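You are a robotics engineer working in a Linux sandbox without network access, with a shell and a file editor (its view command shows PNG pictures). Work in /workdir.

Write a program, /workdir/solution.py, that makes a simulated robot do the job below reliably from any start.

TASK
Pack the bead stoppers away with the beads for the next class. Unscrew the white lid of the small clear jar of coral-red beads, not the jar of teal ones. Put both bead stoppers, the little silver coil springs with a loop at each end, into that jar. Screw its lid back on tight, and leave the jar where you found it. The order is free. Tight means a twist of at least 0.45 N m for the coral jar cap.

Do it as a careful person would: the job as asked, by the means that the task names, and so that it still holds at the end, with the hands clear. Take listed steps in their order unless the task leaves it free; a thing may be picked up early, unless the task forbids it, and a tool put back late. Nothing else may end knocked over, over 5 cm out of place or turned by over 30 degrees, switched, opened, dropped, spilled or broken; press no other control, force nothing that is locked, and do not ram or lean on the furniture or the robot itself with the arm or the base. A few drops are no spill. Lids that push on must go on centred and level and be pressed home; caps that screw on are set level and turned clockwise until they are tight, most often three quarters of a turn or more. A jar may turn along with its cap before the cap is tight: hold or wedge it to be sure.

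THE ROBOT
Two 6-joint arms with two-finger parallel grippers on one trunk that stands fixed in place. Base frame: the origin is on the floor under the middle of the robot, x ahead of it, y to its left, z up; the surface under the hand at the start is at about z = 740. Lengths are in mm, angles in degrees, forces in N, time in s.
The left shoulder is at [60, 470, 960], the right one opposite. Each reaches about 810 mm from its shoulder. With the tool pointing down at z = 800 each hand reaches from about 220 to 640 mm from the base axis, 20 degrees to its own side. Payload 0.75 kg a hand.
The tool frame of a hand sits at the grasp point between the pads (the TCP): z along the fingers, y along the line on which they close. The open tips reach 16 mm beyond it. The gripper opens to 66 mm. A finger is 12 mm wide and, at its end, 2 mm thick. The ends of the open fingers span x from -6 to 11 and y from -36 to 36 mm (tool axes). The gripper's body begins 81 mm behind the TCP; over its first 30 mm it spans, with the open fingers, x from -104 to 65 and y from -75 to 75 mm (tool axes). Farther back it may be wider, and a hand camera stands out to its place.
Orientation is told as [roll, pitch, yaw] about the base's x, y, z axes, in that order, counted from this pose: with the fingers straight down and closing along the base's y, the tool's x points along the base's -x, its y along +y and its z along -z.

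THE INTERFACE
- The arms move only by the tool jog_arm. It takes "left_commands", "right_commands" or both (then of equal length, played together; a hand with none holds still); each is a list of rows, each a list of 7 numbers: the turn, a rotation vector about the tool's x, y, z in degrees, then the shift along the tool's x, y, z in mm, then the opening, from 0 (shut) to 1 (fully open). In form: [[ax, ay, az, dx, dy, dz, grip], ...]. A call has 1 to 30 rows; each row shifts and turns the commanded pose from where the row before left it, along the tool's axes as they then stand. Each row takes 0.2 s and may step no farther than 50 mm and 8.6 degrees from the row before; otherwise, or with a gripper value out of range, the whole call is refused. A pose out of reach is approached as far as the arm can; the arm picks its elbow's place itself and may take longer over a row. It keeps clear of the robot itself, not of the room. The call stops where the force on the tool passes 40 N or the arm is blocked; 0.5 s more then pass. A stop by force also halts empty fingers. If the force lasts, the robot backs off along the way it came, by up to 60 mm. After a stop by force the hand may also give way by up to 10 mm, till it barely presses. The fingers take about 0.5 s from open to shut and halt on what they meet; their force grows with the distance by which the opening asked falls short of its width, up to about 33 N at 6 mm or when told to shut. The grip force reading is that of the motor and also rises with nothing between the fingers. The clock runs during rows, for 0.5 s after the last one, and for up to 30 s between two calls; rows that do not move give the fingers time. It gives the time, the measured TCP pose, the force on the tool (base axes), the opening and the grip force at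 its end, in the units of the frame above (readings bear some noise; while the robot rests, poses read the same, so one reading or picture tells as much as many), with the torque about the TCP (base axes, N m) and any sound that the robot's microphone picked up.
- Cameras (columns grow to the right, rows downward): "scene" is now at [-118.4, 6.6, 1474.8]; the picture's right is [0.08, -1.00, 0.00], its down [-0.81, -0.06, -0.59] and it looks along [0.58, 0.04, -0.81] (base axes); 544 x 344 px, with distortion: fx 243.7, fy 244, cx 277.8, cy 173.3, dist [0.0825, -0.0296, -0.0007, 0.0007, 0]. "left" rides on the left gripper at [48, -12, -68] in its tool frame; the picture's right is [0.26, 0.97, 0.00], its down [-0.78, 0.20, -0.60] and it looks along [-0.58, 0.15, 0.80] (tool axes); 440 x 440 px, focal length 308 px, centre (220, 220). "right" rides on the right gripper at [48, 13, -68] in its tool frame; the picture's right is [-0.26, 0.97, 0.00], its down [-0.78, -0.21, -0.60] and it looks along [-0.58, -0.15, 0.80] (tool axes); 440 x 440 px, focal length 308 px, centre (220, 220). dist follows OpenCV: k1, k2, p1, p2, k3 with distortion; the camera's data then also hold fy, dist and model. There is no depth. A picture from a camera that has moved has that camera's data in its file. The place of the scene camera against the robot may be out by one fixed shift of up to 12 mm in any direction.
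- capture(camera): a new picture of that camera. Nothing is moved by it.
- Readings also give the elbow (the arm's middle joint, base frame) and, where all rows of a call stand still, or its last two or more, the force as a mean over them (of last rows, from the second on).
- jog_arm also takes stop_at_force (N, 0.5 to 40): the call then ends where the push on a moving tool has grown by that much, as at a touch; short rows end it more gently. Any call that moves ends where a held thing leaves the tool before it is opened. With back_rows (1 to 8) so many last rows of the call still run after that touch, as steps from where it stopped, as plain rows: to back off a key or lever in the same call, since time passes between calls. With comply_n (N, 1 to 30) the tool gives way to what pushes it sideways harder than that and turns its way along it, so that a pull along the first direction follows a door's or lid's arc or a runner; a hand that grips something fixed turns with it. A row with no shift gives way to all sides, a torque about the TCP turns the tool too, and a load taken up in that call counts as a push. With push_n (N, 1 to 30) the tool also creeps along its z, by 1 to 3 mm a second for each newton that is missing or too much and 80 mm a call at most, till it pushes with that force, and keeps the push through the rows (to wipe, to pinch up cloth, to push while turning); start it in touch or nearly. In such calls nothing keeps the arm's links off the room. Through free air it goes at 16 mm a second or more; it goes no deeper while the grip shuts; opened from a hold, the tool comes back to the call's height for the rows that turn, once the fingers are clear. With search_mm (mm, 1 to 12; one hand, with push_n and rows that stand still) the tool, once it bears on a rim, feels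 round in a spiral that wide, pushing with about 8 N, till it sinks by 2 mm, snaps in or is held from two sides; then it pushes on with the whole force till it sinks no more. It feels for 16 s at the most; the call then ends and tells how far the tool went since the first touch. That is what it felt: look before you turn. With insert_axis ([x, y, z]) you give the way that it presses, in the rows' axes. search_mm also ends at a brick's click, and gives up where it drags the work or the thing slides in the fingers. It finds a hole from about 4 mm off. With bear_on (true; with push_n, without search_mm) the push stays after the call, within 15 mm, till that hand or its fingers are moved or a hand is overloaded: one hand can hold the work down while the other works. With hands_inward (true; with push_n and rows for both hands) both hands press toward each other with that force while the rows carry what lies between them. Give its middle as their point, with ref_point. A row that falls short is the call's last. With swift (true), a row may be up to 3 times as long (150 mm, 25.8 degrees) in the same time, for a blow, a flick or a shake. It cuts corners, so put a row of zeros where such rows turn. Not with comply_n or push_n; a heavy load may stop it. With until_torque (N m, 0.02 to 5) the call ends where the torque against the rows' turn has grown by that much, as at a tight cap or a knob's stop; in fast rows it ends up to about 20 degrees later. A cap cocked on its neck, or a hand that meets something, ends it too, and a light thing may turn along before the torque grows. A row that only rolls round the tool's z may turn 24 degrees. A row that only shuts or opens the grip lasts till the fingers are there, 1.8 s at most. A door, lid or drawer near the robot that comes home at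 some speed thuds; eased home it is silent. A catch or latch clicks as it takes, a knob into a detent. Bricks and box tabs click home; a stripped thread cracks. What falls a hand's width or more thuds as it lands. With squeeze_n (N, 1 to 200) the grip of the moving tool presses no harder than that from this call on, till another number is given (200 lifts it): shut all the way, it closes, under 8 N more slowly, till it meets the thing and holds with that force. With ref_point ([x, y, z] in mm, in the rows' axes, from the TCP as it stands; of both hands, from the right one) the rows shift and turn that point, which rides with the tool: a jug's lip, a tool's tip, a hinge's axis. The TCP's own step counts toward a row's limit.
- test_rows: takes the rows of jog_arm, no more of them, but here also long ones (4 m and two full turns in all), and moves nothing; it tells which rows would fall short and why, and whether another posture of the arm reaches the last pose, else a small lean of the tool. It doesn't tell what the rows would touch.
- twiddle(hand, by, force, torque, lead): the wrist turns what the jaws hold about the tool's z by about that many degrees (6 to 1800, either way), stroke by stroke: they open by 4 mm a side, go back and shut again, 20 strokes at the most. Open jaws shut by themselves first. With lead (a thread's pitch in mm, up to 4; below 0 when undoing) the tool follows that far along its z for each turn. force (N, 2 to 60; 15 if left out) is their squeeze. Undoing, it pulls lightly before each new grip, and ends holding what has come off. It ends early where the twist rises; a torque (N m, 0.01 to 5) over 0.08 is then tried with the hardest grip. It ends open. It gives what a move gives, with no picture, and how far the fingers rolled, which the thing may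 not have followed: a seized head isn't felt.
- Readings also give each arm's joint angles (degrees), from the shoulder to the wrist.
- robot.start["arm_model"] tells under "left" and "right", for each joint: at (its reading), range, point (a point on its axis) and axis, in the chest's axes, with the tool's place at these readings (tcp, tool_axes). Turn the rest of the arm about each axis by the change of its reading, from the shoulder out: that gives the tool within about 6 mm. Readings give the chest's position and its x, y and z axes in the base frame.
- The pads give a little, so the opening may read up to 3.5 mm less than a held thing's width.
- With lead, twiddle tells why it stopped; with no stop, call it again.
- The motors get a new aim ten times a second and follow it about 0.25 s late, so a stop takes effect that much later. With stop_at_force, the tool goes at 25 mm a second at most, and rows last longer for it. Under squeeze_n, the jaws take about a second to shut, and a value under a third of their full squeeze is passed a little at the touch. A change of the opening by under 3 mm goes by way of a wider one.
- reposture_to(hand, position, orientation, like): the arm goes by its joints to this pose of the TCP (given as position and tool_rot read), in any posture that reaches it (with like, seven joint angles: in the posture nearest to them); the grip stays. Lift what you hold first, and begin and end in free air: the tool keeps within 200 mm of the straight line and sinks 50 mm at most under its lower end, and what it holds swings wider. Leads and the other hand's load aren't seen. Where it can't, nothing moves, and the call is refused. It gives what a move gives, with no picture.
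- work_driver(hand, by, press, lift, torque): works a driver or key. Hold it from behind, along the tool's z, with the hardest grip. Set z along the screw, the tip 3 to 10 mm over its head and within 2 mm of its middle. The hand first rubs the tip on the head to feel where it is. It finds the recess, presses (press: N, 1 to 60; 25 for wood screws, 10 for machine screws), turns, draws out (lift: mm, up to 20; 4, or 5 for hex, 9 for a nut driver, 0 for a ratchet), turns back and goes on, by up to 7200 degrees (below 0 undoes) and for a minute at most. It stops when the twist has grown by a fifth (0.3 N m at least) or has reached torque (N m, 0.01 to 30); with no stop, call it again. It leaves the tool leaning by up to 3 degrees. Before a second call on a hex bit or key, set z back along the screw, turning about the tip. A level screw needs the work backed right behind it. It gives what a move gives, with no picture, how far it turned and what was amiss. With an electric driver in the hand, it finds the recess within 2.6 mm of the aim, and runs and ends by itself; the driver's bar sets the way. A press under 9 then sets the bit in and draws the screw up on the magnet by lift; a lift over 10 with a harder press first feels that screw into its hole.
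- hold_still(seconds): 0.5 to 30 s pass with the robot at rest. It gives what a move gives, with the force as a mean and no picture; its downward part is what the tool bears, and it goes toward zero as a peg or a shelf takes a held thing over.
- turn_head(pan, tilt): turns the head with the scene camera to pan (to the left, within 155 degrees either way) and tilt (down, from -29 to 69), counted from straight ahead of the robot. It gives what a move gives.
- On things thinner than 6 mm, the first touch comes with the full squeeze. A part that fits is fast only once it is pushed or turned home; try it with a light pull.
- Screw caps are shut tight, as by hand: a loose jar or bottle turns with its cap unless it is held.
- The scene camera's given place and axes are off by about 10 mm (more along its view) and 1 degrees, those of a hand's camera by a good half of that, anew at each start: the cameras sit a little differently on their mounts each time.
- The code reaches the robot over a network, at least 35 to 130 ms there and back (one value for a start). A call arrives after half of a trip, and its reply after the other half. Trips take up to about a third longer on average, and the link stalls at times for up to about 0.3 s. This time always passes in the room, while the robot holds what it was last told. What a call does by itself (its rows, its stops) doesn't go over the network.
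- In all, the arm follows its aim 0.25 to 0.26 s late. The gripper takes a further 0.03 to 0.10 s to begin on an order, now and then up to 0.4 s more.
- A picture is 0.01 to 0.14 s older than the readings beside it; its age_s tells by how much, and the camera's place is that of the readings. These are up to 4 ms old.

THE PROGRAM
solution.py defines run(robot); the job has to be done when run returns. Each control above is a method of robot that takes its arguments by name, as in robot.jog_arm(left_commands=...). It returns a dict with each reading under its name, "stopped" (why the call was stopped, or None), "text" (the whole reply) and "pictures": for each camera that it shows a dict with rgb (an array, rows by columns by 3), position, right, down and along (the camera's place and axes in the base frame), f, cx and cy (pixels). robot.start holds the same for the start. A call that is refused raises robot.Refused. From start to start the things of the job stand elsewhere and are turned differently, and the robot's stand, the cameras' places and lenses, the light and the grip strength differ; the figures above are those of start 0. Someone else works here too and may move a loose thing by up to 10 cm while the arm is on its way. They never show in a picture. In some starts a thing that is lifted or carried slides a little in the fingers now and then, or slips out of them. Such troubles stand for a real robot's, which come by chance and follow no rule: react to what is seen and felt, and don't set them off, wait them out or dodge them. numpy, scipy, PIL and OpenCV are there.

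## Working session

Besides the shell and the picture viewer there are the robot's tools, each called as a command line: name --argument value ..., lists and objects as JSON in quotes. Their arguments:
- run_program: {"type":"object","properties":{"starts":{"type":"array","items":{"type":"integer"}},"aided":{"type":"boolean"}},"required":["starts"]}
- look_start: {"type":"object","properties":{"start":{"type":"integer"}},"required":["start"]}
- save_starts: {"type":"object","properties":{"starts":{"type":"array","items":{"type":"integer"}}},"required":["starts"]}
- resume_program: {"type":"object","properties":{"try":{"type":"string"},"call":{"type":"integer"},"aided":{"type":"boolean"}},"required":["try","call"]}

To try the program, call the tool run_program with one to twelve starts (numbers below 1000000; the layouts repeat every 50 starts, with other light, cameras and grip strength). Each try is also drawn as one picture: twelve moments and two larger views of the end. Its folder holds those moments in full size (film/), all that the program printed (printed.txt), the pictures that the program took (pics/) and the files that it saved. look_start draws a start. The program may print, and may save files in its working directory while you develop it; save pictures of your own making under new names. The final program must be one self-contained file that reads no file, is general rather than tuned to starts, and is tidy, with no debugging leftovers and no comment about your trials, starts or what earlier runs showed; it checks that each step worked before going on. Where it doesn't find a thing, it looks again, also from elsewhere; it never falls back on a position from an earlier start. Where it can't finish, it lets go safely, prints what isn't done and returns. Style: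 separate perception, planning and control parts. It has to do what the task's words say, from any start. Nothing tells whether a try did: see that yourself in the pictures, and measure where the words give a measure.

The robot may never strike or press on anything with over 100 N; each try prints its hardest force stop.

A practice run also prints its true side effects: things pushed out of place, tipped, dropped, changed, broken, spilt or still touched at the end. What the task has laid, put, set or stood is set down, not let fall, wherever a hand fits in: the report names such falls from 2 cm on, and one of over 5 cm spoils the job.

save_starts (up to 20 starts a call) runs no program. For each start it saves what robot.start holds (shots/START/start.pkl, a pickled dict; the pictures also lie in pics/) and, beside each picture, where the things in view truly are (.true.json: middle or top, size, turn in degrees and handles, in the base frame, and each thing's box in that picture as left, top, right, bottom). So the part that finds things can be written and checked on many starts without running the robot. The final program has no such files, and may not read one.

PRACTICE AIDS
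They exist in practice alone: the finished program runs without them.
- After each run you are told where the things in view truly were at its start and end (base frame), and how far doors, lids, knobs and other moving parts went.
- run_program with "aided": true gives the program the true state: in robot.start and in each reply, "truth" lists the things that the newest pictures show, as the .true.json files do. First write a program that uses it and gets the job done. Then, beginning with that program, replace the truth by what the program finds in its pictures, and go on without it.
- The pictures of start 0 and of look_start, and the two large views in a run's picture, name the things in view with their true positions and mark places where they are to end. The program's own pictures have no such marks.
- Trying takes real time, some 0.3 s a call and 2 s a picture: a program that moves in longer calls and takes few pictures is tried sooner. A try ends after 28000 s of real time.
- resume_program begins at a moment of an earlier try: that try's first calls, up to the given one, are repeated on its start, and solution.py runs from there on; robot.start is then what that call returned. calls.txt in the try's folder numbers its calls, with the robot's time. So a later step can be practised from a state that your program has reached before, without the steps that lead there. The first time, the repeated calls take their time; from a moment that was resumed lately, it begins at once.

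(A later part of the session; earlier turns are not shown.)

run_program --starts '[121,122,123,124,125,126,127,128,129,130,131,132]' --aided false

```text
start 121: the program ran to its end; ended at 316 s after 182 calls; force stops 0; side effects: none; picture: runs/034_start121/film.png
truly, at the start (base frame, mm): coral bead jar middle [400.0, -100.0, 836.0], turned -90.0 degrees; spring bead stopper middle [385.0, 136.0, 745.0], turned -152.0 degrees; spring bead stopper middle [427.0, 201.0, 745.0], turned -99.0 degrees; coral jar cap middle [400.0, -100.0, 869.0], turned -90.0 degrees; acrylic block middle [400.0, -100.0, 770.0], turned -90.0 degrees; silver band ring middle [550.0, 100.0, 742.0], turned -90.0 degrees; silver signet ring middle [550.0, 60.0, 744.0], turned -90.0 degrees; repair dish middle [590.0, 210.0, 752.0], turned -90.0 degrees; oval resin pendant middle [580.0, -120.0, 742.0], turned -90.0 degrees; round resin pendant middle [580.0, -60.0, 742.0], turned -90.0 degrees; silver bangle middle [620.0, 80.0, 743.0], turned -90.0 degrees; tool drawer middle [454.0, 142.0, 637.0], slid to 0.0 (shut 0.0, open 340.0); bead dish middle [565.0, 360.0, 757.0], turned -90.0 degrees
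truly, at the end (base frame, mm): coral bead jar middle [398.0, -98.0, 836.0], turned -84.0 degrees; spring bead stopper middle [404.0, -95.0, 838.0], turned 130.0 degrees; spring bead stopper middle [396.0, -103.0, 834.0], turned -60.0 degrees; coral jar cap middle [398.0, -98.0, 869.0], turned -23.0 degrees; acrylic block middle [400.0, -100.0, 770.0], turned -90.0 degrees; oval resin pendant middle [580.0, -120.0, 742.0], turned -90.0 degrees; round resin pendant middle [580.0, -60.0, 742.0], turned -90.0 degrees; tool drawer middle [454.0, 142.0, 637.0], slid to 0.0 (shut 0.0, open 340.0); silver bangle middle [620.0, 80.0, 743.0], turned -90.0 degrees; repair dish middle [590.0, 210.0, 752.0], turned -90.0 degrees; hand mirror middle [635.0, -265.0, 746.0], turned 0.0 degrees; packing drawer middle [454.0, -387.0, 637.0], slid to 0.0 (shut 0.0, open 340.0); bead dish middle [565.0, 360.0, 757.0], turned -90.0 degrees
truly, parts that move: tool drawer slides from 0 (shut) to 340 (open) mm: 0 at the start, 0 to 0 on the way, 0 at the end; packing drawer slides from 0 (shut) to 340 (open) mm: 0 at the start, 0 to 0 on the way, 0 at the end; bead scale tare button slides from 0 (shut) to 2 (open) mm: -0 at the start, -0 to -0 on the way, -0 at the end; 10 dollar key slides from 0 (shut) to 2 (open) mm: -0 at the start, -0 to -0 on the way, -0 at the end; lamp timer key slides from 0 (shut) to 2 (open) mm: -0 at the start, -0 to -0 on the way, -0 at the end; lamp tray slides from 0 (shut) to 100 (open) mm: 0 at the start, 0 to 0 on the way, 0 at the end; cleaner start key slides from 0 (shut) to 2 (open) mm: -0 at the start, -0 to -0 on the way, -0 at the end; turntable plate turns from 0 (shut) to 360 (open) degrees: -0 at the start, -0 to -0 on the way, -0 at the end
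Both stoppers are in the jar and its lid is tight.

start 122: the program ran to its end; ended at 292 s after 178 calls; force stops 0; side effects: none; picture: runs/034_start122/film.png
truly, at the start (base frame, mm): coral bead jar middle [400.0, -150.0, 836.0], turned -90.0 degrees; spring bead stopper middle [307.0, 143.0, 745.0], turned -41.0 degrees; spring bead stopper middle [426.0, 81.0, 745.0], turned 135.0 degrees; coral jar cap middle [400.0, -150.0, 869.0], turned -90.0 degrees; acrylic block middle [400.0, -150.0, 770.0], turned -90.0 degrees; oval resin pendant middle [580.0, -170.0, 742.0], turned -90.0 degrees; round resin pendant middle [580.0, -110.0, 742.0], turned -90.0 degrees; silver signet ring middle [550.0, 10.0, 744.0], turned -90.0 degrees; silver band ring middle [550.0, 50.0, 742.0], turned -90.0 degrees
truly, at the end (base frame, mm): coral bead jar middle [401.0, -150.0, 836.0], turned -90.0 degrees; spring bead stopper middle [388.0, -158.0, 833.0], turned -69.0 degrees; spring bead stopper middle [404.0, -152.0, 835.0], turned 122.0 degrees; coral jar cap middle [401.0, -150.0, 869.0], turned -22.0 degrees; acrylic block middle [400.0, -150.0, 770.0], turned -90.0 degrees; silver signet ring middle [550.0, 10.0, 744.0], turned -90.0 degrees; oval resin pendant middle [580.0, -170.0, 742.0], turned -90.0 degrees; round resin pendant middle [580.0, -110.0, 742.0], turned -90.0 degrees; tool drawer middle [454.0, 92.0, 637.0], slid to 0.0 (shut 0.0, open 340.0); silver bangle middle [620.0, 30.0, 743.0], turned -90.0 degrees; repair dish middle [590.0, 160.0, 752.0], turned -90.0 degrees; hand mirror middle [635.0, -315.0, 746.0], turned 0.0 degrees; packing drawer middle [454.0, -437.0, 637.0], slid to 0.0 (shut 0.0, open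 340.0); bead dish middle [565.0, 310.0, 757.0], turned -90.0 degrees
truly, parts that move: bead scale tare button slides from 0 (shut) to 2 (open) mm: -0 at the start, -0 to -0 on the way, -0 at the end; packing drawer slides from 0 (shut) to 340 (open) mm: 0 at the start, 0 to 0 on the way, 0 at the end; turntable key slides from 0 (shut) to 2 (open) mm: -0 at the start, -0 to -0 on the way, -0 at the end; tool drawer slides from 0 (shut) to 340 (open) mm: 0 at the start, 0 to 0 on the way, 0 at the end; lamp timer key slides from 0 (shut) to 2 (open) mm: -0 at the start, -0 to -0 on the way, -0 at the end; lamp tray slides from 0 (shut) to 100 (open) mm: 0 at the start, 0 to 0 on the way, 0 at the end; cleaner start key slides from 0 (shut) to 2 (open) mm: -0 at the start, -0 to -0 on the way, -0 at the end
Both stoppers are in the jar and its lid is tight.

start 123: the program ran to its end; ended at 683 s after 400 calls; force stops 0; side effects: none; picture: runs/034_start123/film.png
truly, at the start (base frame, mm): coral bead jar middle [400.0, -150.0, 836.0], turned -90.0 degrees; spring bead stopper middle [361.0, 126.0, 745.0], turned 63.0 degrees; spring bead stopper middle [418.0, 74.0, 745.0], turned -116.0 degrees; coral jar cap middle [400.0, -150.0, 869.0], turned -90.0 degrees; acrylic block middle [400.0, -150.0, 770.0], turned -90.0 degrees; oval resin pendant middle [580.0, -170.0, 742.0], turned -90.0 degrees; round resin pendant middle [580.0, -110.0, 742.0], turned -90.0 degrees; silver band ring middle [550.0, 50.0, 742.0], turned -90.0 degrees; silver signet ring middle [550.0, 10.0, 744.0], turned -90.0 degrees; repair dish middle [590.0, 160.0, 752.0], turned -90.0 degrees
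truly, at the end (base frame, mm): coral bead jar middle [400.0, -149.0, 836.0], turned -89.0 degrees; spring bead stopper middle [402.0, -152.0, 833.0], turned 123.0 degrees; spring bead stopper middle [390.0, -153.0, 837.0], turned 111.0 degrees; coral jar cap middle [400.0, -149.0, 869.0], turned 74.0 degrees; acrylic block middle [400.0, -150.0, 770.0], turned -90.0 degrees; oval resin pendant middle [580.0, -170.0, 742.0], turned -90.0 degrees; round resin pendant middle [580.0, -110.0, 742.0], turned -90.0 degrees; tool drawer middle [454.0, 92.0, 637.0], slid to 0.0 (shut 0.0, open 340.0); silver bangle middle [620.0, 30.0, 743.0], turned -90.0 degrees; repair dish middle [590.0, 160.0, 752.0], turned -90.0 degrees; hand mirror middle [635.0, -315.0, 746.0], turned 0.0 degrees; bead dish middle [565.0, 310.0, 757.0], turned -90.0 degrees; packing drawer middle [454.0, -437.0, 637.0], slid to 0.0 (shut 0.0, open 340.0)
truly, parts that move: bead scale tare button slides from 0 (shut) to 2 (open) mm: -0 at the start, -0 to -0 on the way, -0 at the end; 10 dollar key slides from 0 (shut) to 2 (open) mm: -0 at the start, -0 to -0 on the way, -0 at the end; packing drawer slides from 0 (shut) to 340 (open) mm: 0 at the start, 0 to 0 on the way, 0 at the end; 25 dollar key slides from 0 (shut) to 2 (open) mm: -0 at the start, -0 to -0 on the way, -0 at the end; tool drawer slides from 0 (shut) to 340 (open) mm: 0 at the start, 0 to 0 on the way, 0 at the end; lamp timer key slides from 0 (shut) to 2 (open) mm: -0 at the start, -0 to -0 on the way, -0 at the end; lamp tray slides from 0 (shut) to 100 (open) mm: 0 at the start, 0 to 0 on the way, 0 at the end; cleaner start key slides from 0 (shut) to 2 (open) mm: -0 at the start, -0 to -0 on the way, -0 at the end
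Both stoppers are in the jar and its lid is tight.

start 124: the program ran to its end; ended at 285 s after 168 calls; force stops 0; side effects: none; picture: runs/034_start124/film.png
truly, at the start (base frame, mm): coral bead jar middle [350.0, -200.0, 836.0], turned -90.0 degrees; spring bead stopper middle [350.0, 87.0, 745.0], turned 55.0 degrees; spring bead stopper middle [387.0, 14.0, 745.0], turned -6.0 degrees; coral jar cap middle [350.0, -200.0, 869.0], turned -90.0 degrees; acrylic block middle [350.0, -200.0, 770.0], turned -90.0 degrees; oval resin pendant middle [530.0, -220.0, 742.0], turned -90.0 degrees; round resin pendant middle [530.0, -160.0, 742.0], turned -90.0 degrees; silver band ring middle [500.0, 0.0, 742.0], turned -90.0 degrees; silver signet ring middle [500.0, -40.0, 744.0], turned -90.0 degrees; repair dish middle [540.0, 110.0, 752.0], turned -90.0 degrees; silver bangle middle [570.0, -20.0, 743.0], turned -90.0 degrees; bead dish middle [515.0, 260.0, 757.0], turned -90.0 degrees; hand mirror middle [585.0, -365.0, 746.0], turned 0.0 degrees
truly, at the end (base frame, mm): coral bead jar middle [349.0, -201.0, 836.0], turned -91.0 degrees; spring bead stopper middle [352.0, -203.0, 835.0], turned 113.0 degrees; spring bead stopper middle [338.0, -209.0, 834.0], turned -65.0 degrees; coral jar cap middle [349.0, -201.0, 869.0], turned -18.0 degrees; acrylic block middle [350.0, -200.0, 770.0], turned -90.0 degrees; round resin pendant middle [530.0, -160.0, 742.0], turned -90.0 degrees; oval resin pendant middle [530.0, -220.0, 742.0], turned -90.0 degrees; silver bangle middle [570.0, -20.0, 743.0], turned -90.0 degrees; repair dish middle [540.0, 110.0, 752.0], turned -90.0 degrees; hand mirror middle [585.0, -365.0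, 746.0], turned 0.0 degrees; cleaner start key middle [664.0, 44.0, 783.0], slid to -0.0 (shut 0.0, open 2.0); bead dish middle [515.0, 260.0, 757.0], turned -90.0 degrees
truly, parts that move: turntable key slides from 0 (shut) to 2 (open) mm: -0 at the start, -0 to -0 on the way, -0 at the end; cleaner start key slides from 0 (shut) to 2 (open) mm: -0 at the start, -0 to -0 on the way, -0 at the end; bead scale tare button slides from 0 (shut) to 2 (open) mm: -0 at the start, -0 to -0 on the way, -0 at the end; lamp timer key slides from 0 (shut) to 2 (open) mm: -0 at the start, -0 to -0 on the way, -0 at the end; lamp tray slides from 0 (shut) to 100 (open) mm: 0 at the start, 0 to 0 on the way, 0 at the end
Both stoppers are in the jar and its lid is tight.

start 125: the program ran to its end; ended at 288 s after 174 calls; force stops 0; side effects: none; picture: runs/034_start125/film.png
truly, at the start (base frame, mm): coral bead jar middle [400.0, -200.0, 836.0], turned -90.0 degrees; spring bead stopper middle [385.0, 59.0, 745.0], turned 47.0 degrees; spring bead stopper middle [477.0, 103.0, 745.0], turned -97.0 degrees; coral jar cap middle [400.0, -200.0, 869.0], turned -90.0 degrees; acrylic block middle [400.0, -200.0, 770.0], turned -90.0 degrees; silver band ring middle [550.0, 0.0, 742.0], turned -90.0 degrees; silver signet ring middle [550.0, -40.0, 744.0], turned -90.0 degrees; repair dish middle [590.0, 110.0, 752.0], turned -90.0 degrees
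truly, at the end (base frame, mm): coral bead jar middle [401.0, -199.0, 836.0], turned -90.0 degrees; spring bead stopper middle [402.0, -203.0, 834.0], turned 97.0 degrees; spring bead stopper middle [390.0, -205.0, 835.0], turned -68.0 degrees; coral jar cap middle [401.0, -199.0, 869.0], turned -24.0 degrees; acrylic block middle [400.0, -200.0, 770.0], turned -90.0 degrees; oval resin pendant middle [580.0, -220.0, 742.0], turned -90.0 degrees; round resin pendant middle [580.0, -160.0, 742.0], turned -90.0 degrees; tool drawer middle [454.0, 42.0, 637.0], slid to 0.0 (shut 0.0, open 340.0); silver bangle middle [620.0, -20.0, 743.0], turned -90.0 degrees; repair dish middle [590.0, 110.0, 752.0], turned -90.0 degrees; hand mirror middle [635.0, -365.0, 746.0], turned 0.0 degrees; bead dish middle [565.0, 260.0, 757.0], turned -90.0 degrees; packing drawer middle [454.0, -487.0, 637.0], slid to 0.0 (shut 0.0, open 340.0)
truly, parts that move: tool drawer slides from 0 (shut) to 340 (open) mm: 0 at the start, 0 to 0 on the way, 0 at the end; cleaner start key slides from 0 (shut) to 2 (open) mm: -0 at the start, -0 to -0 on the way, -0 at the end; packing drawer slides from 0 (shut) to 340 (open) mm: 0 at the start, 0 to 0 on the way, 0 at the end; lamp timer key slides from 0 (shut) to 2 (open) mm: -0 at the start, -0 to -0 on the way, -0 at the end; lamp tray slides from 0 (shut) to 100 (open) mm: 0 at the start, 0 to 0 on the way, 0 at the end; bead scale tare button slides from 0 (shut) to 2 (open) mm: -0 at the start, -0 to -0 on the way, -0 at the end; turntable plate turns from 0 (shut) to 360 (open) degrees: -0 at the start, -0 to -0 on the way, -0 at the end; turntable key slides from 0 (shut) to 2 (open) mm: -0 at the start, -0 to -0 on the way, -0 at the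 end
Both stoppers are in the jar and its lid is tight.

start 126: the program ran to its end; ended at 630 s after 377 calls; force stops 0; side effects: none; picture: runs/034_start126/film.png
truly, at the start (base frame, mm): coral bead jar middle [450.0, -150.0, 836.0], turned -90.0 degrees; spring bead stopper middle [419.0, 115.0, 745.0], turned -73.0 degrees; spring bead stopper middle [507.0, 89.0, 745.0], turned -159.0 degrees; coral jar cap middle [450.0, -150.0, 869.0], turned -90.0 degrees; acrylic block middle [450.0, -150.0, 770.0], turned -90.0 degrees
truly, at the end (base frame, mm): coral bead jar middle [452.0, -149.0, 836.0], turned -84.0 degrees; spring bead stopper middle [450.0, -140.0, 834.0], turned -26.0 degrees; spring bead stopper middle [440.0, -152.0, 835.0], turned 35.0 degrees; coral jar cap middle [452.0, -149.0, 869.0], turned 41.0 degrees; acrylic block middle [450.0, -150.0, 770.0], turned -90.0 degrees; oval resin pendant middle [630.0, -170.0, 742.0], turned -90.0 degrees; round resin pendant middle [630.0, -110.0, 742.0], turned -90.0 degrees; tool drawer middle [504.0, 92.0, 637.0], slid to 0.0 (shut 0.0, open 340.0); silver bangle middle [670.0, 30.0, 743.0], turned -90.0 degrees; repair dish middle [640.0, 160.0, 752.0], turned -90.0 degrees; hand mirror middle [685.0, -315.0, 746.0], turned 0.0 degrees; packing drawer middle [504.0, -437.0, 637.0], slid to 0.0 (shut 0.0, open 340.0)
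truly, parts that move: tool drawer slides from 0 (shut) to 340 (open) mm: 0 at the start, 0 to 0 on the way, 0 at the end; cleaner start key slides from 0 (shut) to 2 (open) mm: -0 at the start, -0 to -0 on the way, -0 at the end; bead scale tare button slides from 0 (shut) to 2 (open) mm: -0 at the start, -0 to -0 on the way, -0 at the end; packing drawer slides from 0 (shut) to 340 (open) mm: 0 at the start, 0 to 0 on the way, 0 at the end; lamp timer key slides from 0 (shut) to 2 (open) mm: -0 at the start, -0 to -0 on the way, -0 at the end; lamp tray slides from 0 (shut) to 100 (open) mm: 0 at the start, 0 to 0 on the way, 0 at the end; turntable plate turns from 0 (shut) to 360 (open) degrees: -0 at the start, -0 to -0 on the way, -0 at the end; cleaner lid turns from 0 (shut) to 100 (open) degrees: -0 at the start, -0 to -0 on the way, -0 at the end
Both stoppers are in the jar and its lid is tight.

start 127: the program ran to its end; ended at 281 s after 177 calls; force stops 0; side effects: none; picture: runs/034_start127/film.png
truly, at the start (base frame, mm): coral bead jar middle [400.0, -150.0, 836.0], turned -90.0 degrees; spring bead stopper middle [356.0, 112.0, 745.0], turned -72.0 degrees; spring bead stopper middle [421.0, 162.0, 745.0], turned -56.0 degrees; coral jar cap middle [400.0, -150.0, 869.0], turned -90.0 degrees; acrylic block middle [400.0, -150.0, 770.0], turned -90.0 degrees; oval resin pendant middle [580.0, -170.0, 742.0], turned -90.0 degrees; silver band ring middle [550.0, 50.0, 742.0], turned -90.0 degrees; round resin pendant middle [580.0, -110.0, 742.0], turned -90.0 degrees; silver signet ring middle [550.0, 10.0, 744.0], turned -90.0 degrees; repair dish middle [590.0, 160.0, 752.0], turned -90.0 degrees
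truly, at the end (base frame, mm): coral bead jar middle [402.0, -149.0, 836.0], turned -86.0 degrees; spring bead stopper middle [401.0, -137.0, 834.0], turned 56.0 degrees; spring bead stopper middle [396.0, -152.0, 840.0], turned -152.0 degrees; coral jar cap middle [402.0, -149.0, 869.0], turned -18.0 degrees; acrylic block middle [400.0, -150.0, 770.0], turned -90.0 degrees; oval resin pendant middle [580.0, -170.0, 742.0], turned -90.0 degrees; round resin pendant middle [580.0, -110.0, 742.0], turned -90.0 degrees; tool drawer middle [454.0, 92.0, 637.0], slid to 0.0 (shut 0.0, open 340.0); silver bangle middle [620.0, 30.0, 743.0], turned -90.0 degrees; repair dish middle [590.0, 160.0, 752.0], turned -90.0 degrees; hand mirror middle [635.0, -315.0, 746.0], turned 0.0 degrees; packing drawer middle [454.0, -437.0, 637.0], slid to 0.0 (shut 0.0, open 340.0); bead dish middle [565.0, 310.0, 757.0], turned -90.0 degrees
truly, parts that move: packing drawer slides from 0 (shut) to 340 (open) mm: 0 at the start, 0 to 0 on the way, 0 at the end; 10 dollar key slides from 0 (shut) to 2 (open) mm: -0 at the start, -0 to -0 on the way, -0 at the end; tool drawer slides from 0 (shut) to 340 (open) mm: 0 at the start, 0 to 0 on the way, 0 at the end; bead scale tare button slides from 0 (shut) to 2 (open) mm: -0 at the start, -0 to -0 on the way, -0 at the end; lamp timer key slides from 0 (shut) to 2 (open) mm: -0 at the start, -0 to -0 on the way, -0 at the end; lamp tray slides from 0 (shut) to 100 (open) mm: 0 at the start, 0 to 0 on the way, 0 at the end; cleaner start key slides from 0 (shut) to 2 (open) mm: -0 at the start, -0 to -0 on the way, -0 at the end; 25 dollar key slides from 0 (shut) to 2 (open) mm: -0 at the start, -0 to -0 on the way, -0 at the end
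Both stoppers are in the jar and its lid is tight.

start 128: the program ran to its end; ended at 287 s after 169 calls; force stops 0; side effects: none; picture: runs/034_start128/film.png
truly, at the start (base frame, mm): coral bead jar middle [400.0, -100.0, 836.0], turned -90.0 degrees; spring bead stopper middle [393.0, 174.0, 745.0], turned -174.0 degrees; spring bead stopper middle [483.0, 105.0, 745.0], turned -108.0 degrees; coral jar cap middle [400.0, -100.0, 869.0], turned -90.0 degrees; acrylic block middle [400.0, -100.0, 770.0], turned -90.0 degrees; oval resin pendant middle [580.0, -120.0, 742.0], turned -90.0 degrees; round resin pendant middle [580.0, -60.0, 742.0], turned -90.0 degrees
truly, at the end (base frame, mm): coral bead jar middle [398.0, -98.0, 836.0], turned -83.0 degrees; spring bead stopper middle [396.0, -89.0, 836.0], turned -79.0 degrees; spring bead stopper middle [395.0, -104.0, 839.0], turned 113.0 degrees; coral jar cap middle [398.0, -98.0, 869.0], turned -13.0 degrees; acrylic block middle [400.0, -100.0, 770.0], turned -90.0 degrees; oval resin pendant middle [580.0, -120.0, 742.0], turned -90.0 degrees; round resin pendant middle [580.0, -60.0, 742.0], turned -90.0 degrees; tool drawer middle [454.0, 142.0, 637.0], slid to 0.0 (shut 0.0, open 340.0); silver bangle middle [620.0, 80.0, 743.0], turned -90.0 degrees; repair dish middle [590.0, 210.0, 752.0], turned -90.0 degrees; hand mirror middle [635.0, -265.0, 746.0], turned 0.0 degrees; bead dish middle [565.0, 360.0, 757.0], turned -90.0 degrees; packing drawer middle [454.0, -387.0, 637.0], slid to 0.0 (shut 0.0, open 340.0)
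truly, parts that move: packing drawer slides from 0 (shut) to 340 (open) mm: 0 at the start, 0 to 0 on the way, 0 at the end; turntable key slides from 0 (shut) to 2 (open) mm: -0 at the start, -0 to -0 on the way, -0 at the end; tool drawer slides from 0 (shut) to 340 (open) mm: 0 at the start, 0 to 0 on the way, 0 at the end; bead scale tare button slides from 0 (shut) to 2 (open) mm: -0 at the start, -0 to -0 on the way, -0 at the end; 10 dollar key slides from 0 (shut) to 2 (open) mm: -0 at the start, -0 to -0 on the way, -0 at the end; lamp timer key slides from 0 (shut) to 2 (open) mm: -0 at the start, -0 to -0 on the way, -0 at the end; lamp tray slides from 0 (shut) to 100 (open) mm: 0 at the start, 0 to 0 on the way, 0 at the end; cleaner start key slides from 0 (shut) to 2 (open) mm: -0 at the start, -0 to -0 on the way, -0 at the end
Both stoppers are in the jar and its lid is tight.

start 129: the program ran to its end; ended at 309 s after 178 calls; force stops 0; side effects: none; picture: runs/034_start129/film.png
truly, at the start (base frame, mm): coral bead jar middle [350.0, -100.0, 836.0], turned -90.0 degrees; spring bead stopper middle [314.0, 205.0, 745.0], turned -73.0 degrees; spring bead stopper middle [451.0, 145.0, 745.0], turned -53.0 degrees; coral jar cap middle [350.0, -100.0, 869.0], turned -90.0 degrees; acrylic block middle [350.0, -100.0, 770.0], turned -90.0 degrees; silver band ring middle [500.0, 100.0, 742.0], turned -90.0 degrees; silver signet ring middle [500.0, 60.0, 744.0], turned -90.0 degrees; repair dish middle [540.0, 210.0, 752.0], turned -90.0 degrees; silver bangle middle [570.0, 80.0, 743.0], turned -90.0 degrees; bead dish middle [515.0, 360.0, 757.0], turned -90.0 degrees; round resin pendant middle [530.0,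 -60.0, 742.0], turned -90.0 degrees; cleaner start key middle [664.0, 144.0, 783.0], slid to -0.0 (shut 0.0, open 2.0)
truly, at the end (base frame, mm): coral bead jar middle [352.0, -100.0, 836.0], turned -90.0 degrees; spring bead stopper middle [348.0, -104.0, 834.0], turned -68.0 degrees; spring bead stopper middle [354.0, -93.0, 840.0], turned -91.0 degrees; coral jar cap middle [352.0, -100.0, 869.0], turned -27.0 degrees; acrylic block middle [350.0, -100.0, 770.0], turned -90.0 degrees; oval resin pendant middle [530.0, -120.0, 742.0], turned -90.0 degrees; round resin pendant middle [530.0, -60.0, 742.0], turned -90.0 degrees; silver bangle middle [570.0, 80.0, 743.0], turned -90.0 degrees; repair dish middle [540.0, 210.0, 752.0], turned -90.0 degrees; hand mirror middle [585.0, -265.0, 746.0], turned 0.0 degrees; bead dish middle [515.0, 360.0, 757.0], turned -90.0 degrees
truly, parts that move: cleaner start key slides from 0 (shut) to 2 (open) mm: -0 at the start, -0 to -0 on the way, -0 at the end; bead scale tare button slides from 0 (shut) to 2 (open) mm: -0 at the start, -0 to -0 on the way, -0 at the end; lamp timer key slides from 0 (shut) to 2 (open) mm: -0 at the start, -0 to -0 on the way, -0 at the end; lamp tray slides from 0 (shut) to 100 (open) mm: 0 at the start, 0 to 0 on the way, 0 at the end; turntable key slides from 0 (shut) to 2 (open) mm: -0 at the start, -0 to -0 on the way, -0 at the end; turntable plate turns from 0 (shut) to 360 (open) degrees: -0 at the start, -0 to -0 on the way, -0 at the end; 10 dollar key slides from 0 (shut) to 2 (open) mm: -0 at the start, -0 to -0 on the way, -0 at the end; 25 dollar key slides from 0 (shut) to 2 (open) mm: -0 at the start, -0 to -0 on the way, -0 at the end
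Both stoppers are in the jar and its lid is tight.

start 130: the program ran to its end; ended at 324 s after 198 calls; force stops 0; side effects: none; picture: runs/034_start130/film.png
truly, at the start (base frame, mm): coral bead jar middle [350.0, -150.0, 836.0], turned -90.0 degrees; spring bead stopper middle [309.0, 151.0, 745.0], turned -4.0 degrees; spring bead stopper middle [398.0, 64.0, 745.0], turned -116.0 degrees; coral jar cap middle [350.0, -150.0, 869.0], turned -90.0 degrees; acrylic block middle [350.0, -150.0, 770.0], turned -90.0 degrees; silver band ring middle [500.0, 50.0, 742.0], turned -90.0 degrees; silver signet ring middle [500.0, 10.0, 744.0], turned -90.0 degrees; repair dish middle [540.0, 160.0, 752.0], turned -90.0 degrees; oval resin pendant middle [530.0, -170.0, 742.0], turned -90.0 degrees; round resin pendant middle [530.0, -110.0, 742.0], turned -90.0 degrees; silver bangle middle [570.0, 30.0, 743.0], turned -90.0 degrees; bead dish middle [515.0, 310.0, 757.0], turned -90.0 degrees
truly, at the end (base frame, mm): coral bead jar middle [351.0, -152.0, 836.0], turned -91.0 degrees; spring bead stopper middle [349.0, -156.0, 835.0], turned -65.0 degrees; spring bead stopper middle [357.0, -146.0, 837.0], turned -47.0 degrees; coral jar cap middle [351.0, -152.0, 869.0], turned -23.0 degrees; acrylic block middle [350.0, -150.0, 770.0], turned -90.0 degrees; silver signet ring middle [500.0, 10.0, 744.0], turned -90.0 degrees; oval resin pendant middle [530.0, -170.0, 742.0], turned -90.0 degrees; silver band ring middle [500.0, 50.0, 742.0], turned -90.0 degrees; round resin pendant middle [530.0, -110.0, 742.0], turned -90.0 degrees; silver bangle middle [570.0, 30.0, 743.0], turned -90.0 degrees; repair dish middle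 [540.0, 160.0, 752.0], turned -90.0 degrees; hand mirror middle [585.0, -315.0, 746.0], turned 0.0 degrees; cleaner start key middle [664.0, 94.0, 783.0], slid to -0.0 (shut 0.0, open 2.0); bead dish middle [515.0, 310.0, 757.0], turned -90.0 degrees
truly, parts that move: cleaner start key slides from 0 (shut) to 2 (open) mm: -0 at the start, -0 to -0 on the way, -0 at the end; bead scale tare button slides from 0 (shut) to 2 (open) mm: -0 at the start, -0 to -0 on the way, -0 at the end; lamp timer key slides from 0 (shut) to 2 (open) mm: -0 at the start, -0 to -0 on the way, -0 at the end; lamp tray slides from 0 (shut) to 100 (open) mm: 0 at the start, 0 to 0 on the way, 0 at the end; turntable key slides from 0 (shut) to 2 (open) mm: -0 at the start, -0 to -0 on the way, -0 at the end; turntable plate turns from 0 (shut) to 360 (open) degrees: -0 at the start, -0 to -0 on the way, -0 at the end; cleaner lid turns from 0 (shut) to 100 (open) degrees: -0 at the start, -0 to -0 on the way, -0 at the end
Both stoppers are in the jar and its lid is tight.

start 131: the program ran to its end; ended at 358 s after 232 calls; force stops 0; side effects: none; picture: runs/034_start131/film.png
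truly, at the start (base frame, mm): coral bead jar middle [450.0, -150.0, 836.0], turned -90.0 degrees; spring bead stopper middle [454.0, 67.0, 745.0], turned -89.0 degrees; spring bead stopper middle [481.0, 126.0, 745.0], turned 91.0 degrees; coral jar cap middle [450.0, -150.0, 869.0], turned -90.0 degrees; acrylic block middle [450.0, -150.0, 770.0], turned -90.0 degrees
truly, at the end (base frame, mm): coral bead jar middle [449.0, -152.0, 836.0], turned -82.0 degrees; spring bead stopper middle [439.0, -159.0, 835.0], turned -59.0 degrees; spring bead stopper middle [452.0, -154.0, 836.0], turned 116.0 degrees; coral jar cap middle [449.0, -152.0, 869.0], turned -22.0 degrees; acrylic block middle [450.0, -150.0, 770.0], turned -90.0 degrees; silver signet ring middle [600.0, 10.0, 744.0], turned -90.0 degrees; oval resin pendant middle [630.0, -170.0, 742.0], turned -90.0 degrees; round resin pendant middle [630.0, -110.0, 742.0], turned -90.0 degrees; silver band ring middle [600.0, 50.0, 742.0], turned -90.0 degrees; tool drawer middle [504.0, 92.0, 637.0], slid to 0.0 (shut 0.0, open 340.0); silver bangle middle [670.0, 30.0, 743.0], turned -90.0 degrees; repair dish middle [640.0, 160.0, 752.0], turned -90.0 degrees; hand mirror middle [685.0, -315.0, 746.0], turned 0.0 degrees; cleaner start key middle [764.0, 94.0, 783.0], slid to -0.0 (shut 0.0, open 2.0); lamp timer key middle [860.0, -160.0, 826.0], slid to -0.0 (shut 0.0, open 2.0); packing drawer middle [504.0, -437.0, 637.0], slid to 0.0 (shut 0.0, open 340.0)
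truly, parts that move: packing drawer slides from 0 (shut) to 340 (open) mm: 0 at the start, 0 to 0 on the way, 0 at the end; 10 dollar key slides from 0 (shut) to 2 (open) mm: -0 at the start, -0 to -0 on the way, -0 at the end; 25 dollar key slides from 0 (shut) to 2 (open) mm: -0 at the start, -0 to -0 on the way, -0 at the end; tool drawer slides from 0 (shut) to 340 (open) mm: 0 at the start, 0 to 0 on the way, 0 at the end; cleaner start key slides from 0 (shut) to 2 (open) mm: -0 at the start, -0 to -0 on the way, -0 at the end; bead scale tare button slides from 0 (shut) to 2 (open) mm: -0 at the start, -0 to -0 on the way, -0 at the end; lamp timer key slides from 0 (shut) to 2 (open) mm: -0 at the start, -0 to -0 on the way, -0 at the end; lamp tray slides from 0 (shut) to 100 (open) mm: 0 at the start, 0 to 0 on the way, 0 at the end
Both stoppers are in the jar and its lid is tight.

start 132: the program ran to its end; ended at 279 s after 171 calls; force stops 0; side effects: none; picture: runs/034_start132/film.png
truly, at the start (base frame, mm): coral bead jar middle [400.0, -100.0, 836.0], turned -90.0 degrees; spring bead stopper middle [319.0, 183.0, 745.0], turned 102.0 degrees; spring bead stopper middle [462.0, 218.0, 745.0], turned 153.0 degrees; coral jar cap middle [400.0, -100.0, 869.0], turned -90.0 degrees; acrylic block middle [400.0, -100.0, 770.0], turned -90.0 degrees; silver band ring middle [550.0, 100.0, 742.0], turned -90.0 degrees; silver signet ring middle [550.0, 60.0, 744.0], turned -90.0 degrees; repair dish middle [590.0, 210.0, 752.0], turned -90.0 degrees; bead dish middle [565.0, 360.0, 757.0], turned -90.0 degrees; tool drawer middle [454.0, 142.0, 637.0], slid to 0.0 (shut 0.0, open 340.0)
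truly, at the end (base frame, mm): coral bead jar middle [400.0, -100.0, 836.0], turned -84.0 degrees; spring bead stopper middle [395.0, -96.0, 842.0], turned 120.0 degrees; spring bead stopper middle [404.0, -102.0, 835.0], turned 125.0 degrees; coral jar cap middle [400.0, -100.0, 869.0], turned -7.0 degrees; acrylic block middle [400.0, -100.0, 770.0], turned -90.0 degrees; silver signet ring middle [550.0, 60.0, 744.0], turned -90.0 degrees; oval resin pendant middle [580.0, -120.0, 742.0], turned -90.0 degrees; round resin pendant middle [580.0, -60.0, 742.0], turned -90.0 degrees; tool drawer middle [454.0, 142.0, 637.0], slid to 0.0 (shut 0.0, open 340.0); silver bangle middle [620.0, 80.0, 743.0], turned -90.0 degrees; repair dish middle [590.0, 210.0, 752.0], turned -90.0 degrees; hand mirror middle [635.0, -265.0, 746.0], turned 0.0 degrees; packing drawer middle [454.0, -387.0, 637.0], slid to 0.0 (shut 0.0, open 340.0); bead dish middle [565.0, 360.0, 757.0], turned -90.0 degrees
truly, parts that move: tool drawer slides from 0 (shut) to 340 (open) mm: 0 at the start, 0 to 0 on the way, 0 at the end; packing drawer slides from 0 (shut) to 340 (open) mm: 0 at the start, 0 to 0 on the way, 0 at the end; bead scale tare button slides from 0 (shut) to 2 (open) mm: -0 at the start, -0 to -0 on the way, -0 at the end; 10 dollar key slides from 0 (shut) to 2 (open) mm: -0 at the start, -0 to -0 on the way, -0 at the end; lamp timer key slides from 0 (shut) to 2 (open) mm: -0 at the start, -0 to -0 on the way, -0 at the end; lamp tray slides from 0 (shut) to 100 (open) mm: 0 at the start, 0 to 0 on the way, 0 at the end; cleaner start key slides from 0 (shut) to 2 (open) mm: -0 at the start, -0 to -0 on the way, -0 at the end; turntable key slides from 0 (shut) to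 2 (open) mm: -0 at the start, -0 to -0 on the way, -0 at the end
Both stoppers are in the jar and its lid is tight.
```

```bash
cd /workdir; ls runs/034_start123 runs/034_start123/film | head -40; cat runs/034_start123/printed.txt; wc -l runs/034_start123/calls.txt; cut -c1-140 runs/034_start123/calls.txt | sed -n 1,12p
```

```text
runs/034_start123:
calls.txt
film
film.png
pics
printed.txt
solution.py

runs/034_start123/film:
00_0s.png
01_23s.png
02_60s.png
03_89s.png
04_115s.png
05_167s.png
06_208s.png
07_293s.png
08_372s.png
09_463s.png
10_640s.png
11_683s.png
Both stoppers are in the jar and its lid is tight.
400 runs/034_start123/calls.txt
1 0.8 s reposture_to
2 1.8 s reposture_to
3 2.1 s capture
4 4.6 s capture
5 7.3 s jog_arm
6 11.0 s jog_arm
7 11.1 s capture
8 16.1 s jog_arm
9 17.7 s jog_arm
10 19.2 s jog_arm
11 19.3 s capture
12 20.8 s jog_arm
```

View /workdir/runs/034_start123/film.png

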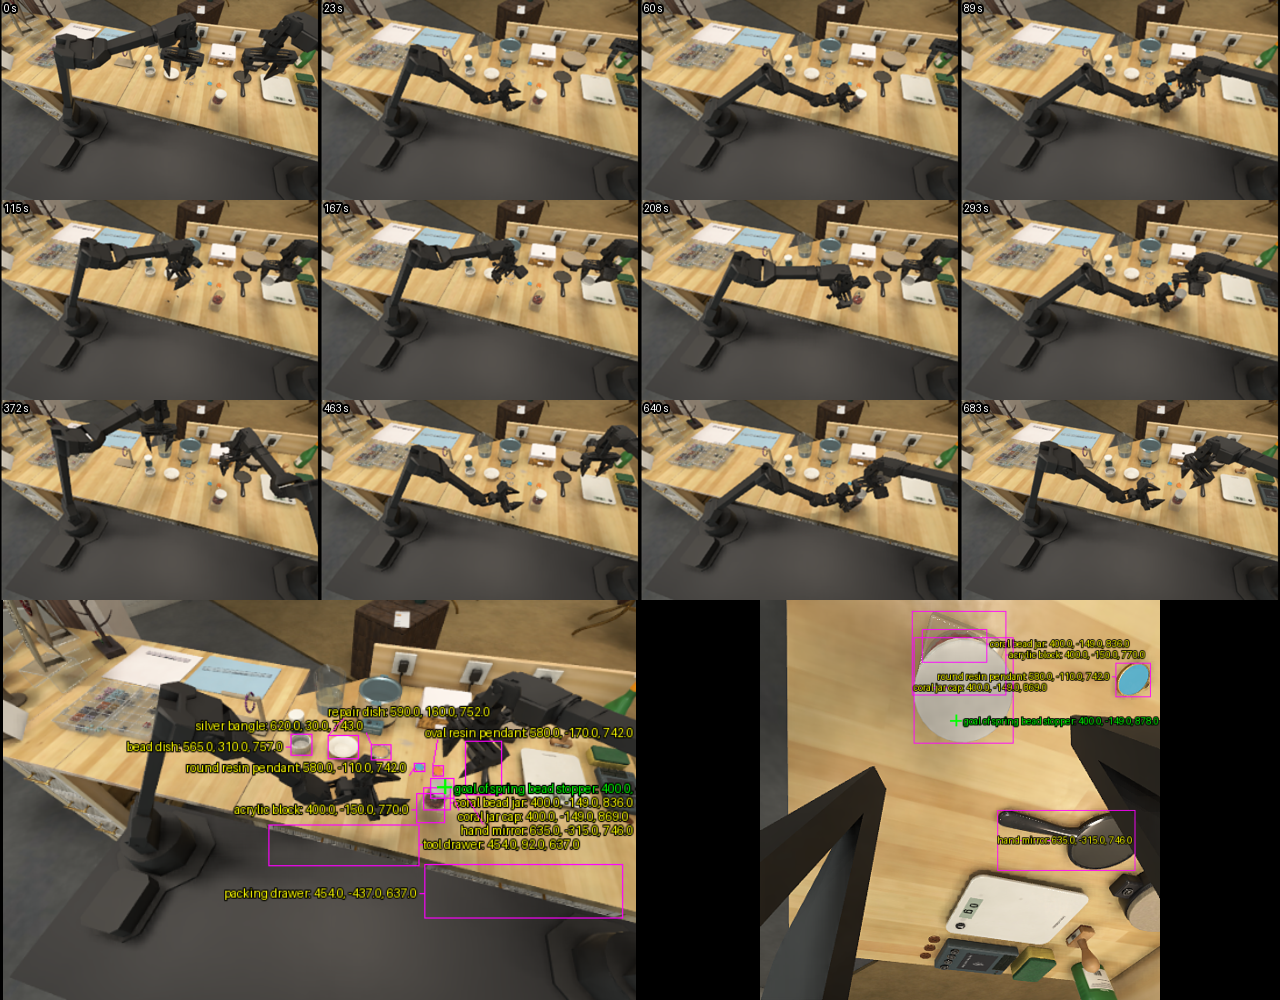

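View /workdir/runs/034_start126/film.png

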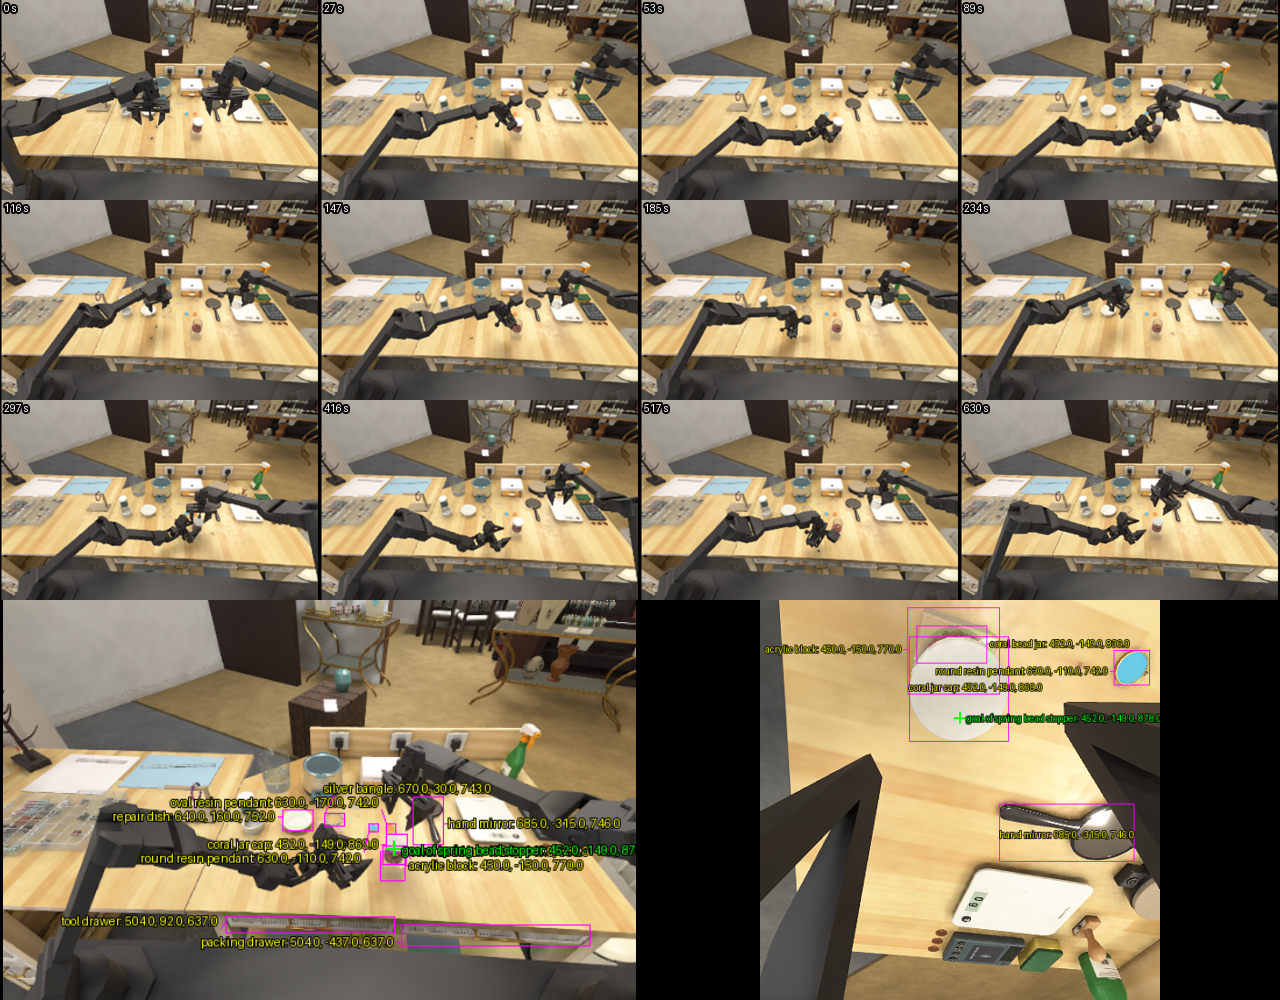

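```bash
cd /workdir; cp solution.py /workdir/final_v7.py; ./build.sh src/50_task.py dev/dbg.py dev/trace.py; cat dev/ev.sh; sed -n 1,80p dev/trace.py
```

```text
1883 solution.py
#!/bin/sh
# events of a run
for d in /workdir/runs/$1_start*; do echo "== ${d##*/}"; grep -E '!!|##|RAISED|FAILED|track None|lid_lies_at False|regrip| shift|put_in False|tighten|pick  op|metal' $d/trace.txt | grep -v 'torque grew' | sed -E 's/; the commanded.* F/ F/; s/ op .* v/ v/' | awk '/ metal /{m=m" "int($3); next} {print} END{print "metal" m}' | cut -c1-${2:-190}; done


import functools as _ft, traceback as _tb
_RIG = []
_ri = Rig.__init__
def _rinit(self, robot): _ri(self, robot); _RIG.append(self)
Rig.__init__ = _rinit
def _short(r):
    if isinstance(r, Lid): return f"lid{r.centre} ax{r.axis[:2]*57.3} s{r.support:.2f}"
    if isinstance(r, Stopper): return f"st{r.centre} h{r.heading} s{r.score:.2f}"
    if isinstance(r, View): return ''
    if isinstance(r, (tuple, list)): return ' '.join(_short(x) for x in r)
    if isinstance(r, np.ndarray): return str(r) if r.size <= 3 else f"mid{r[:24].mean(0)}"
    return f"{r:.2f}" if isinstance(r, (float, np.floating)) else str(r)
_F = open('trace.txt', 'w')
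def note(*a): print(*a, file=_F, flush=True)
def _wrap(name, fn):
    @_ft.wraps(fn)
    def w(*a, **k):
        rig = _RIG[0]
        try: r = fn(*a, **k)
        except Failure as e:
            if not getattr(e, 'told', 0): e.told = 1; note(f"{rig.reading['time']:.0f}", name, 'RAISED', e, f"v{len(LOG)-1}", trs(rig))
            raise
        note(f"{rig.reading['time']:.0f}", name, '' if r is None else _short(r), f"op {rig.reading['left_opening']}/{rig.reading['right_opening']} v{len(LOG)-1}", f"drift{a[0].drift}" if name == 'inspect' else '',
             trs(rig) if name in ('inspect', 'lid_over_seat', 'hold_closed', 'pick', 'lid_in_hand') else '')
        return r
    return w
for _c in (Jar, Picker, Job):
    for _n, _f in list(vars(_c).items()):
        if callable(_f) and _n not in ('__init__', 'holds_stopper', 'guesses', 'search', 'look_at', 'undone', 'unclasp', 'let_go', 'let_go_of_lid', 'home_in'): setattr(_c, _n, _wrap(_n, _f))
see_lid = _wrap('see_lid', see_lid); metal_area = _wrap('metal', metal_area)
_settle = Arm.settle
def _s(self, target, within=1.2, *a, **k):
    t, n = self.rig.reading['time'], len(CALLS); r = _settle(self, target, within, *a, **k)
    note(f"   {self.side[0]} settle<{within} n{len(CALLS)-n} miss{self.pose.p-target.p} q{self.joints[1:3]}", '' if r else 'FAILED'); return r
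Arm.settle = _s
_play = Arm.play
_OP = {}
def _p(self, rows, **o):
    r = _play(self, rows, **o); R = self.rig.reading
    if r: note(f"   !! {self.side} {R['time']} {r[:90]} F{self.read('ft_force')} T{self.read('ft_torque')} q{self.joints}")
    if len(rows) == 1 and rows[0][2] and abs(rows[0][2]) < 1: note('   twist', self.read('ft_torque')[2], round(self.joints[5], 1))
    for s in ('left', 'right'):
        g = self.grip if s == self.side else _OP.get(s, (1, 0))[0]
        if s in _OP and _OP[s][0] == g == 0 and abs(_OP[s][1] - R[s + '_opening']) > 0.6: note(f"   ## {s} opening {_OP[s][1]} -> {R[s + '_opening']} at {R['time']} pos {R[s + '_position']}")
        _OP[s] = (g, R[s + '_opening'])
    snd = [l for l in R['text'].split('\n') if _re.search('sound|thud|click|crack|heard|microphone', l)]
    if snd: note('   ## sound', R['time'], snd)
    return r
Arm.play = _p
_rp = Arm.reposture
def _r(self, joints):
    t = self.rig.reading['time']; q = self.joints; _rp(self, joints); note(f"   {'!!' if np.abs(self.joints - q).max() > 1.2 else ''} reposture {self.side} {t} -> {self.rig.reading['time']} moved {self.joints - q}")
Arm.reposture = _r
_track = track_stopper
def track_stopper(view, guess, spread):
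    r = _track(view, guess, spread); note('   track', _short(r), r and view.tool.inward(r.centre), f"v{len(LOG)-1}"); return r
_run = run
def run(robot):
    try: _run(robot)
    finally: dump()
```

run_program --starts '[123,126]' --aided true

```text
start 123: the program ran to its end; ended at 285 s after 170 calls; force stops 0; side effects: none; picture: runs/035_start123/film.png
truly, at the start (base frame, mm): coral bead jar middle [400.0, -150.0, 836.0], turned -90.0 degrees; spring bead stopper middle [361.0, 126.0, 745.0], turned 63.0 degrees; spring bead stopper middle [418.0, 74.0, 745.0], turned -116.0 degrees; coral jar cap middle [400.0, -150.0, 869.0], turned -90.0 degrees; acrylic block middle [400.0, -150.0, 770.0], turned -90.0 degrees; oval resin pendant middle [580.0, -170.0, 742.0], turned -90.0 degrees; round resin pendant middle [580.0, -110.0, 742.0], turned -90.0 degrees; silver band ring middle [550.0, 50.0, 742.0], turned -90.0 degrees; silver signet ring middle [550.0, 10.0, 744.0], turned -90.0 degrees; repair dish middle [590.0, 160.0, 752.0], turned -90.0 degrees
truly, at the end (base frame, mm): coral bead jar middle [404.0, -148.0, 836.0], turned -89.0 degrees; spring bead stopper middle [404.0, -152.0, 833.0], turned 104.0 degrees; spring bead stopper middle [393.0, -159.0, 835.0], turned -49.0 degrees; coral jar cap middle [404.0, -148.0, 869.0], turned -13.0 degrees; acrylic block middle [400.0, -150.0, 770.0], turned -90.0 degrees; oval resin pendant middle [580.0, -170.0, 742.0], turned -90.0 degrees; round resin pendant middle [580.0, -110.0, 742.0], turned -90.0 degrees; tool drawer middle [454.0, 92.0, 637.0], slid to 0.0 (shut 0.0, open 340.0); silver bangle middle [620.0, 30.0, 743.0], turned -90.0 degrees; repair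 dish middle [590.0, 160.0, 752.0], turned -90.0 degrees; hand mirror middle [635.0, -315.0, 746.0], turned 0.0 degrees; bead dish middle [565.0, 310.0, 757.0], turned -90.0 degrees; packing drawer middle [454.0, -437.0, 637.0], slid to 0.0 (shut 0.0, open 340.0)
truly, parts that move: bead scale tare button slides from 0 (shut) to 2 (open) mm: -0 at the start, -0 to -0 on the way, -0 at the end; 10 dollar key slides from 0 (shut) to 2 (open) mm: -0 at the start, -0 to -0 on the way, -0 at the end; packing drawer slides from 0 (shut) to 340 (open) mm: 0 at the start, 0 to 0 on the way, 0 at the end; 25 dollar key slides from 0 (shut) to 2 (open) mm: -0 at the start, -0 to -0 on the way, -0 at the end; tool drawer slides from 0 (shut) to 340 (open) mm: 0 at the start, 0 to 0 on the way, 0 at the end; lamp timer key slides from 0 (shut) to 2 (open) mm: -0 at the start, -0 to -0 on the way, -0 at the end; lamp tray slides from 0 (shut) to 100 (open) mm: 0 at the start, 0 to 0 on the way, 0 at the end; cleaner start key slides from 0 (shut) to 2 (open) mm: -0 at the start, -0 to -0 on the way, -0 at the end
Both stoppers are in the jar and its lid is tight.

start 126: the program ran to its end; ended at 283 s after 178 calls; force stops 0; side effects: none; picture: runs/035_start126/film.png
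truly, at the start (base frame, mm): coral bead jar middle [450.0, -150.0, 836.0], turned -90.0 degrees; spring bead stopper middle [419.0, 115.0, 745.0], turned -73.0 degrees; spring bead stopper middle [507.0, 89.0, 745.0], turned -159.0 degrees; coral jar cap middle [450.0, -150.0, 869.0], turned -90.0 degrees; acrylic block middle [450.0, -150.0, 770.0], turned -90.0 degrees
truly, at the end (base frame, mm): coral bead jar middle [451.0, -147.0, 836.0], turned -85.0 degrees; spring bead stopper middle [448.0, -153.0, 839.0], turned -69.0 degrees; spring bead stopper middle [461.0, -138.0, 836.0], turned 135.0 degrees; coral jar cap middle [451.0, -147.0, 869.0], turned -18.0 degrees; acrylic block middle [450.0, -150.0, 770.0], turned -90.0 degrees; oval resin pendant middle [630.0, -170.0, 742.0], turned -90.0 degrees; round resin pendant middle [630.0, -110.0, 742.0], turned -90.0 degrees; tool drawer middle [504.0, 92.0, 637.0], slid to 0.0 (shut 0.0, open 340.0); silver bangle middle [670.0, 30.0, 743.0], turned -90.0 degrees; repair dish middle [640.0, 160.0, 752.0], turned -90.0 degrees; hand mirror middle [685.0, -315.0, 746.0], turned 0.0 degrees; packing drawer middle [504.0, -437.0, 637.0], slid to 0.0 (shut 0.0, open 340.0)
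truly, parts that move: tool drawer slides from 0 (shut) to 340 (open) mm: 0 at the start, 0 to 0 on the way, 0 at the end; cleaner start key slides from 0 (shut) to 2 (open) mm: -0 at the start, -0 to -0 on the way, -0 at the end; bead scale tare button slides from 0 (shut) to 2 (open) mm: -0 at the start, -0 to -0 on the way, -0 at the end; packing drawer slides from 0 (shut) to 340 (open) mm: 0 at the start, 0 to 0 on the way, 0 at the end; lamp timer key slides from 0 (shut) to 2 (open) mm: -0 at the start, -0 to -0 on the way, -0 at the end; lamp tray slides from 0 (shut) to 100 (open) mm: 0 at the start, 0 to 0 on the way, 0 at the end; turntable plate turns from 0 (shut) to 360 (open) degrees: -0 at the start, -0 to -0 on the way, -0 at the end; cleaner lid turns from 0 (shut) to 100 (open) degrees: -0 at the start, -0 to -0 on the way, -0 at the end
Both stoppers are in the jar and its lid is tight.
```

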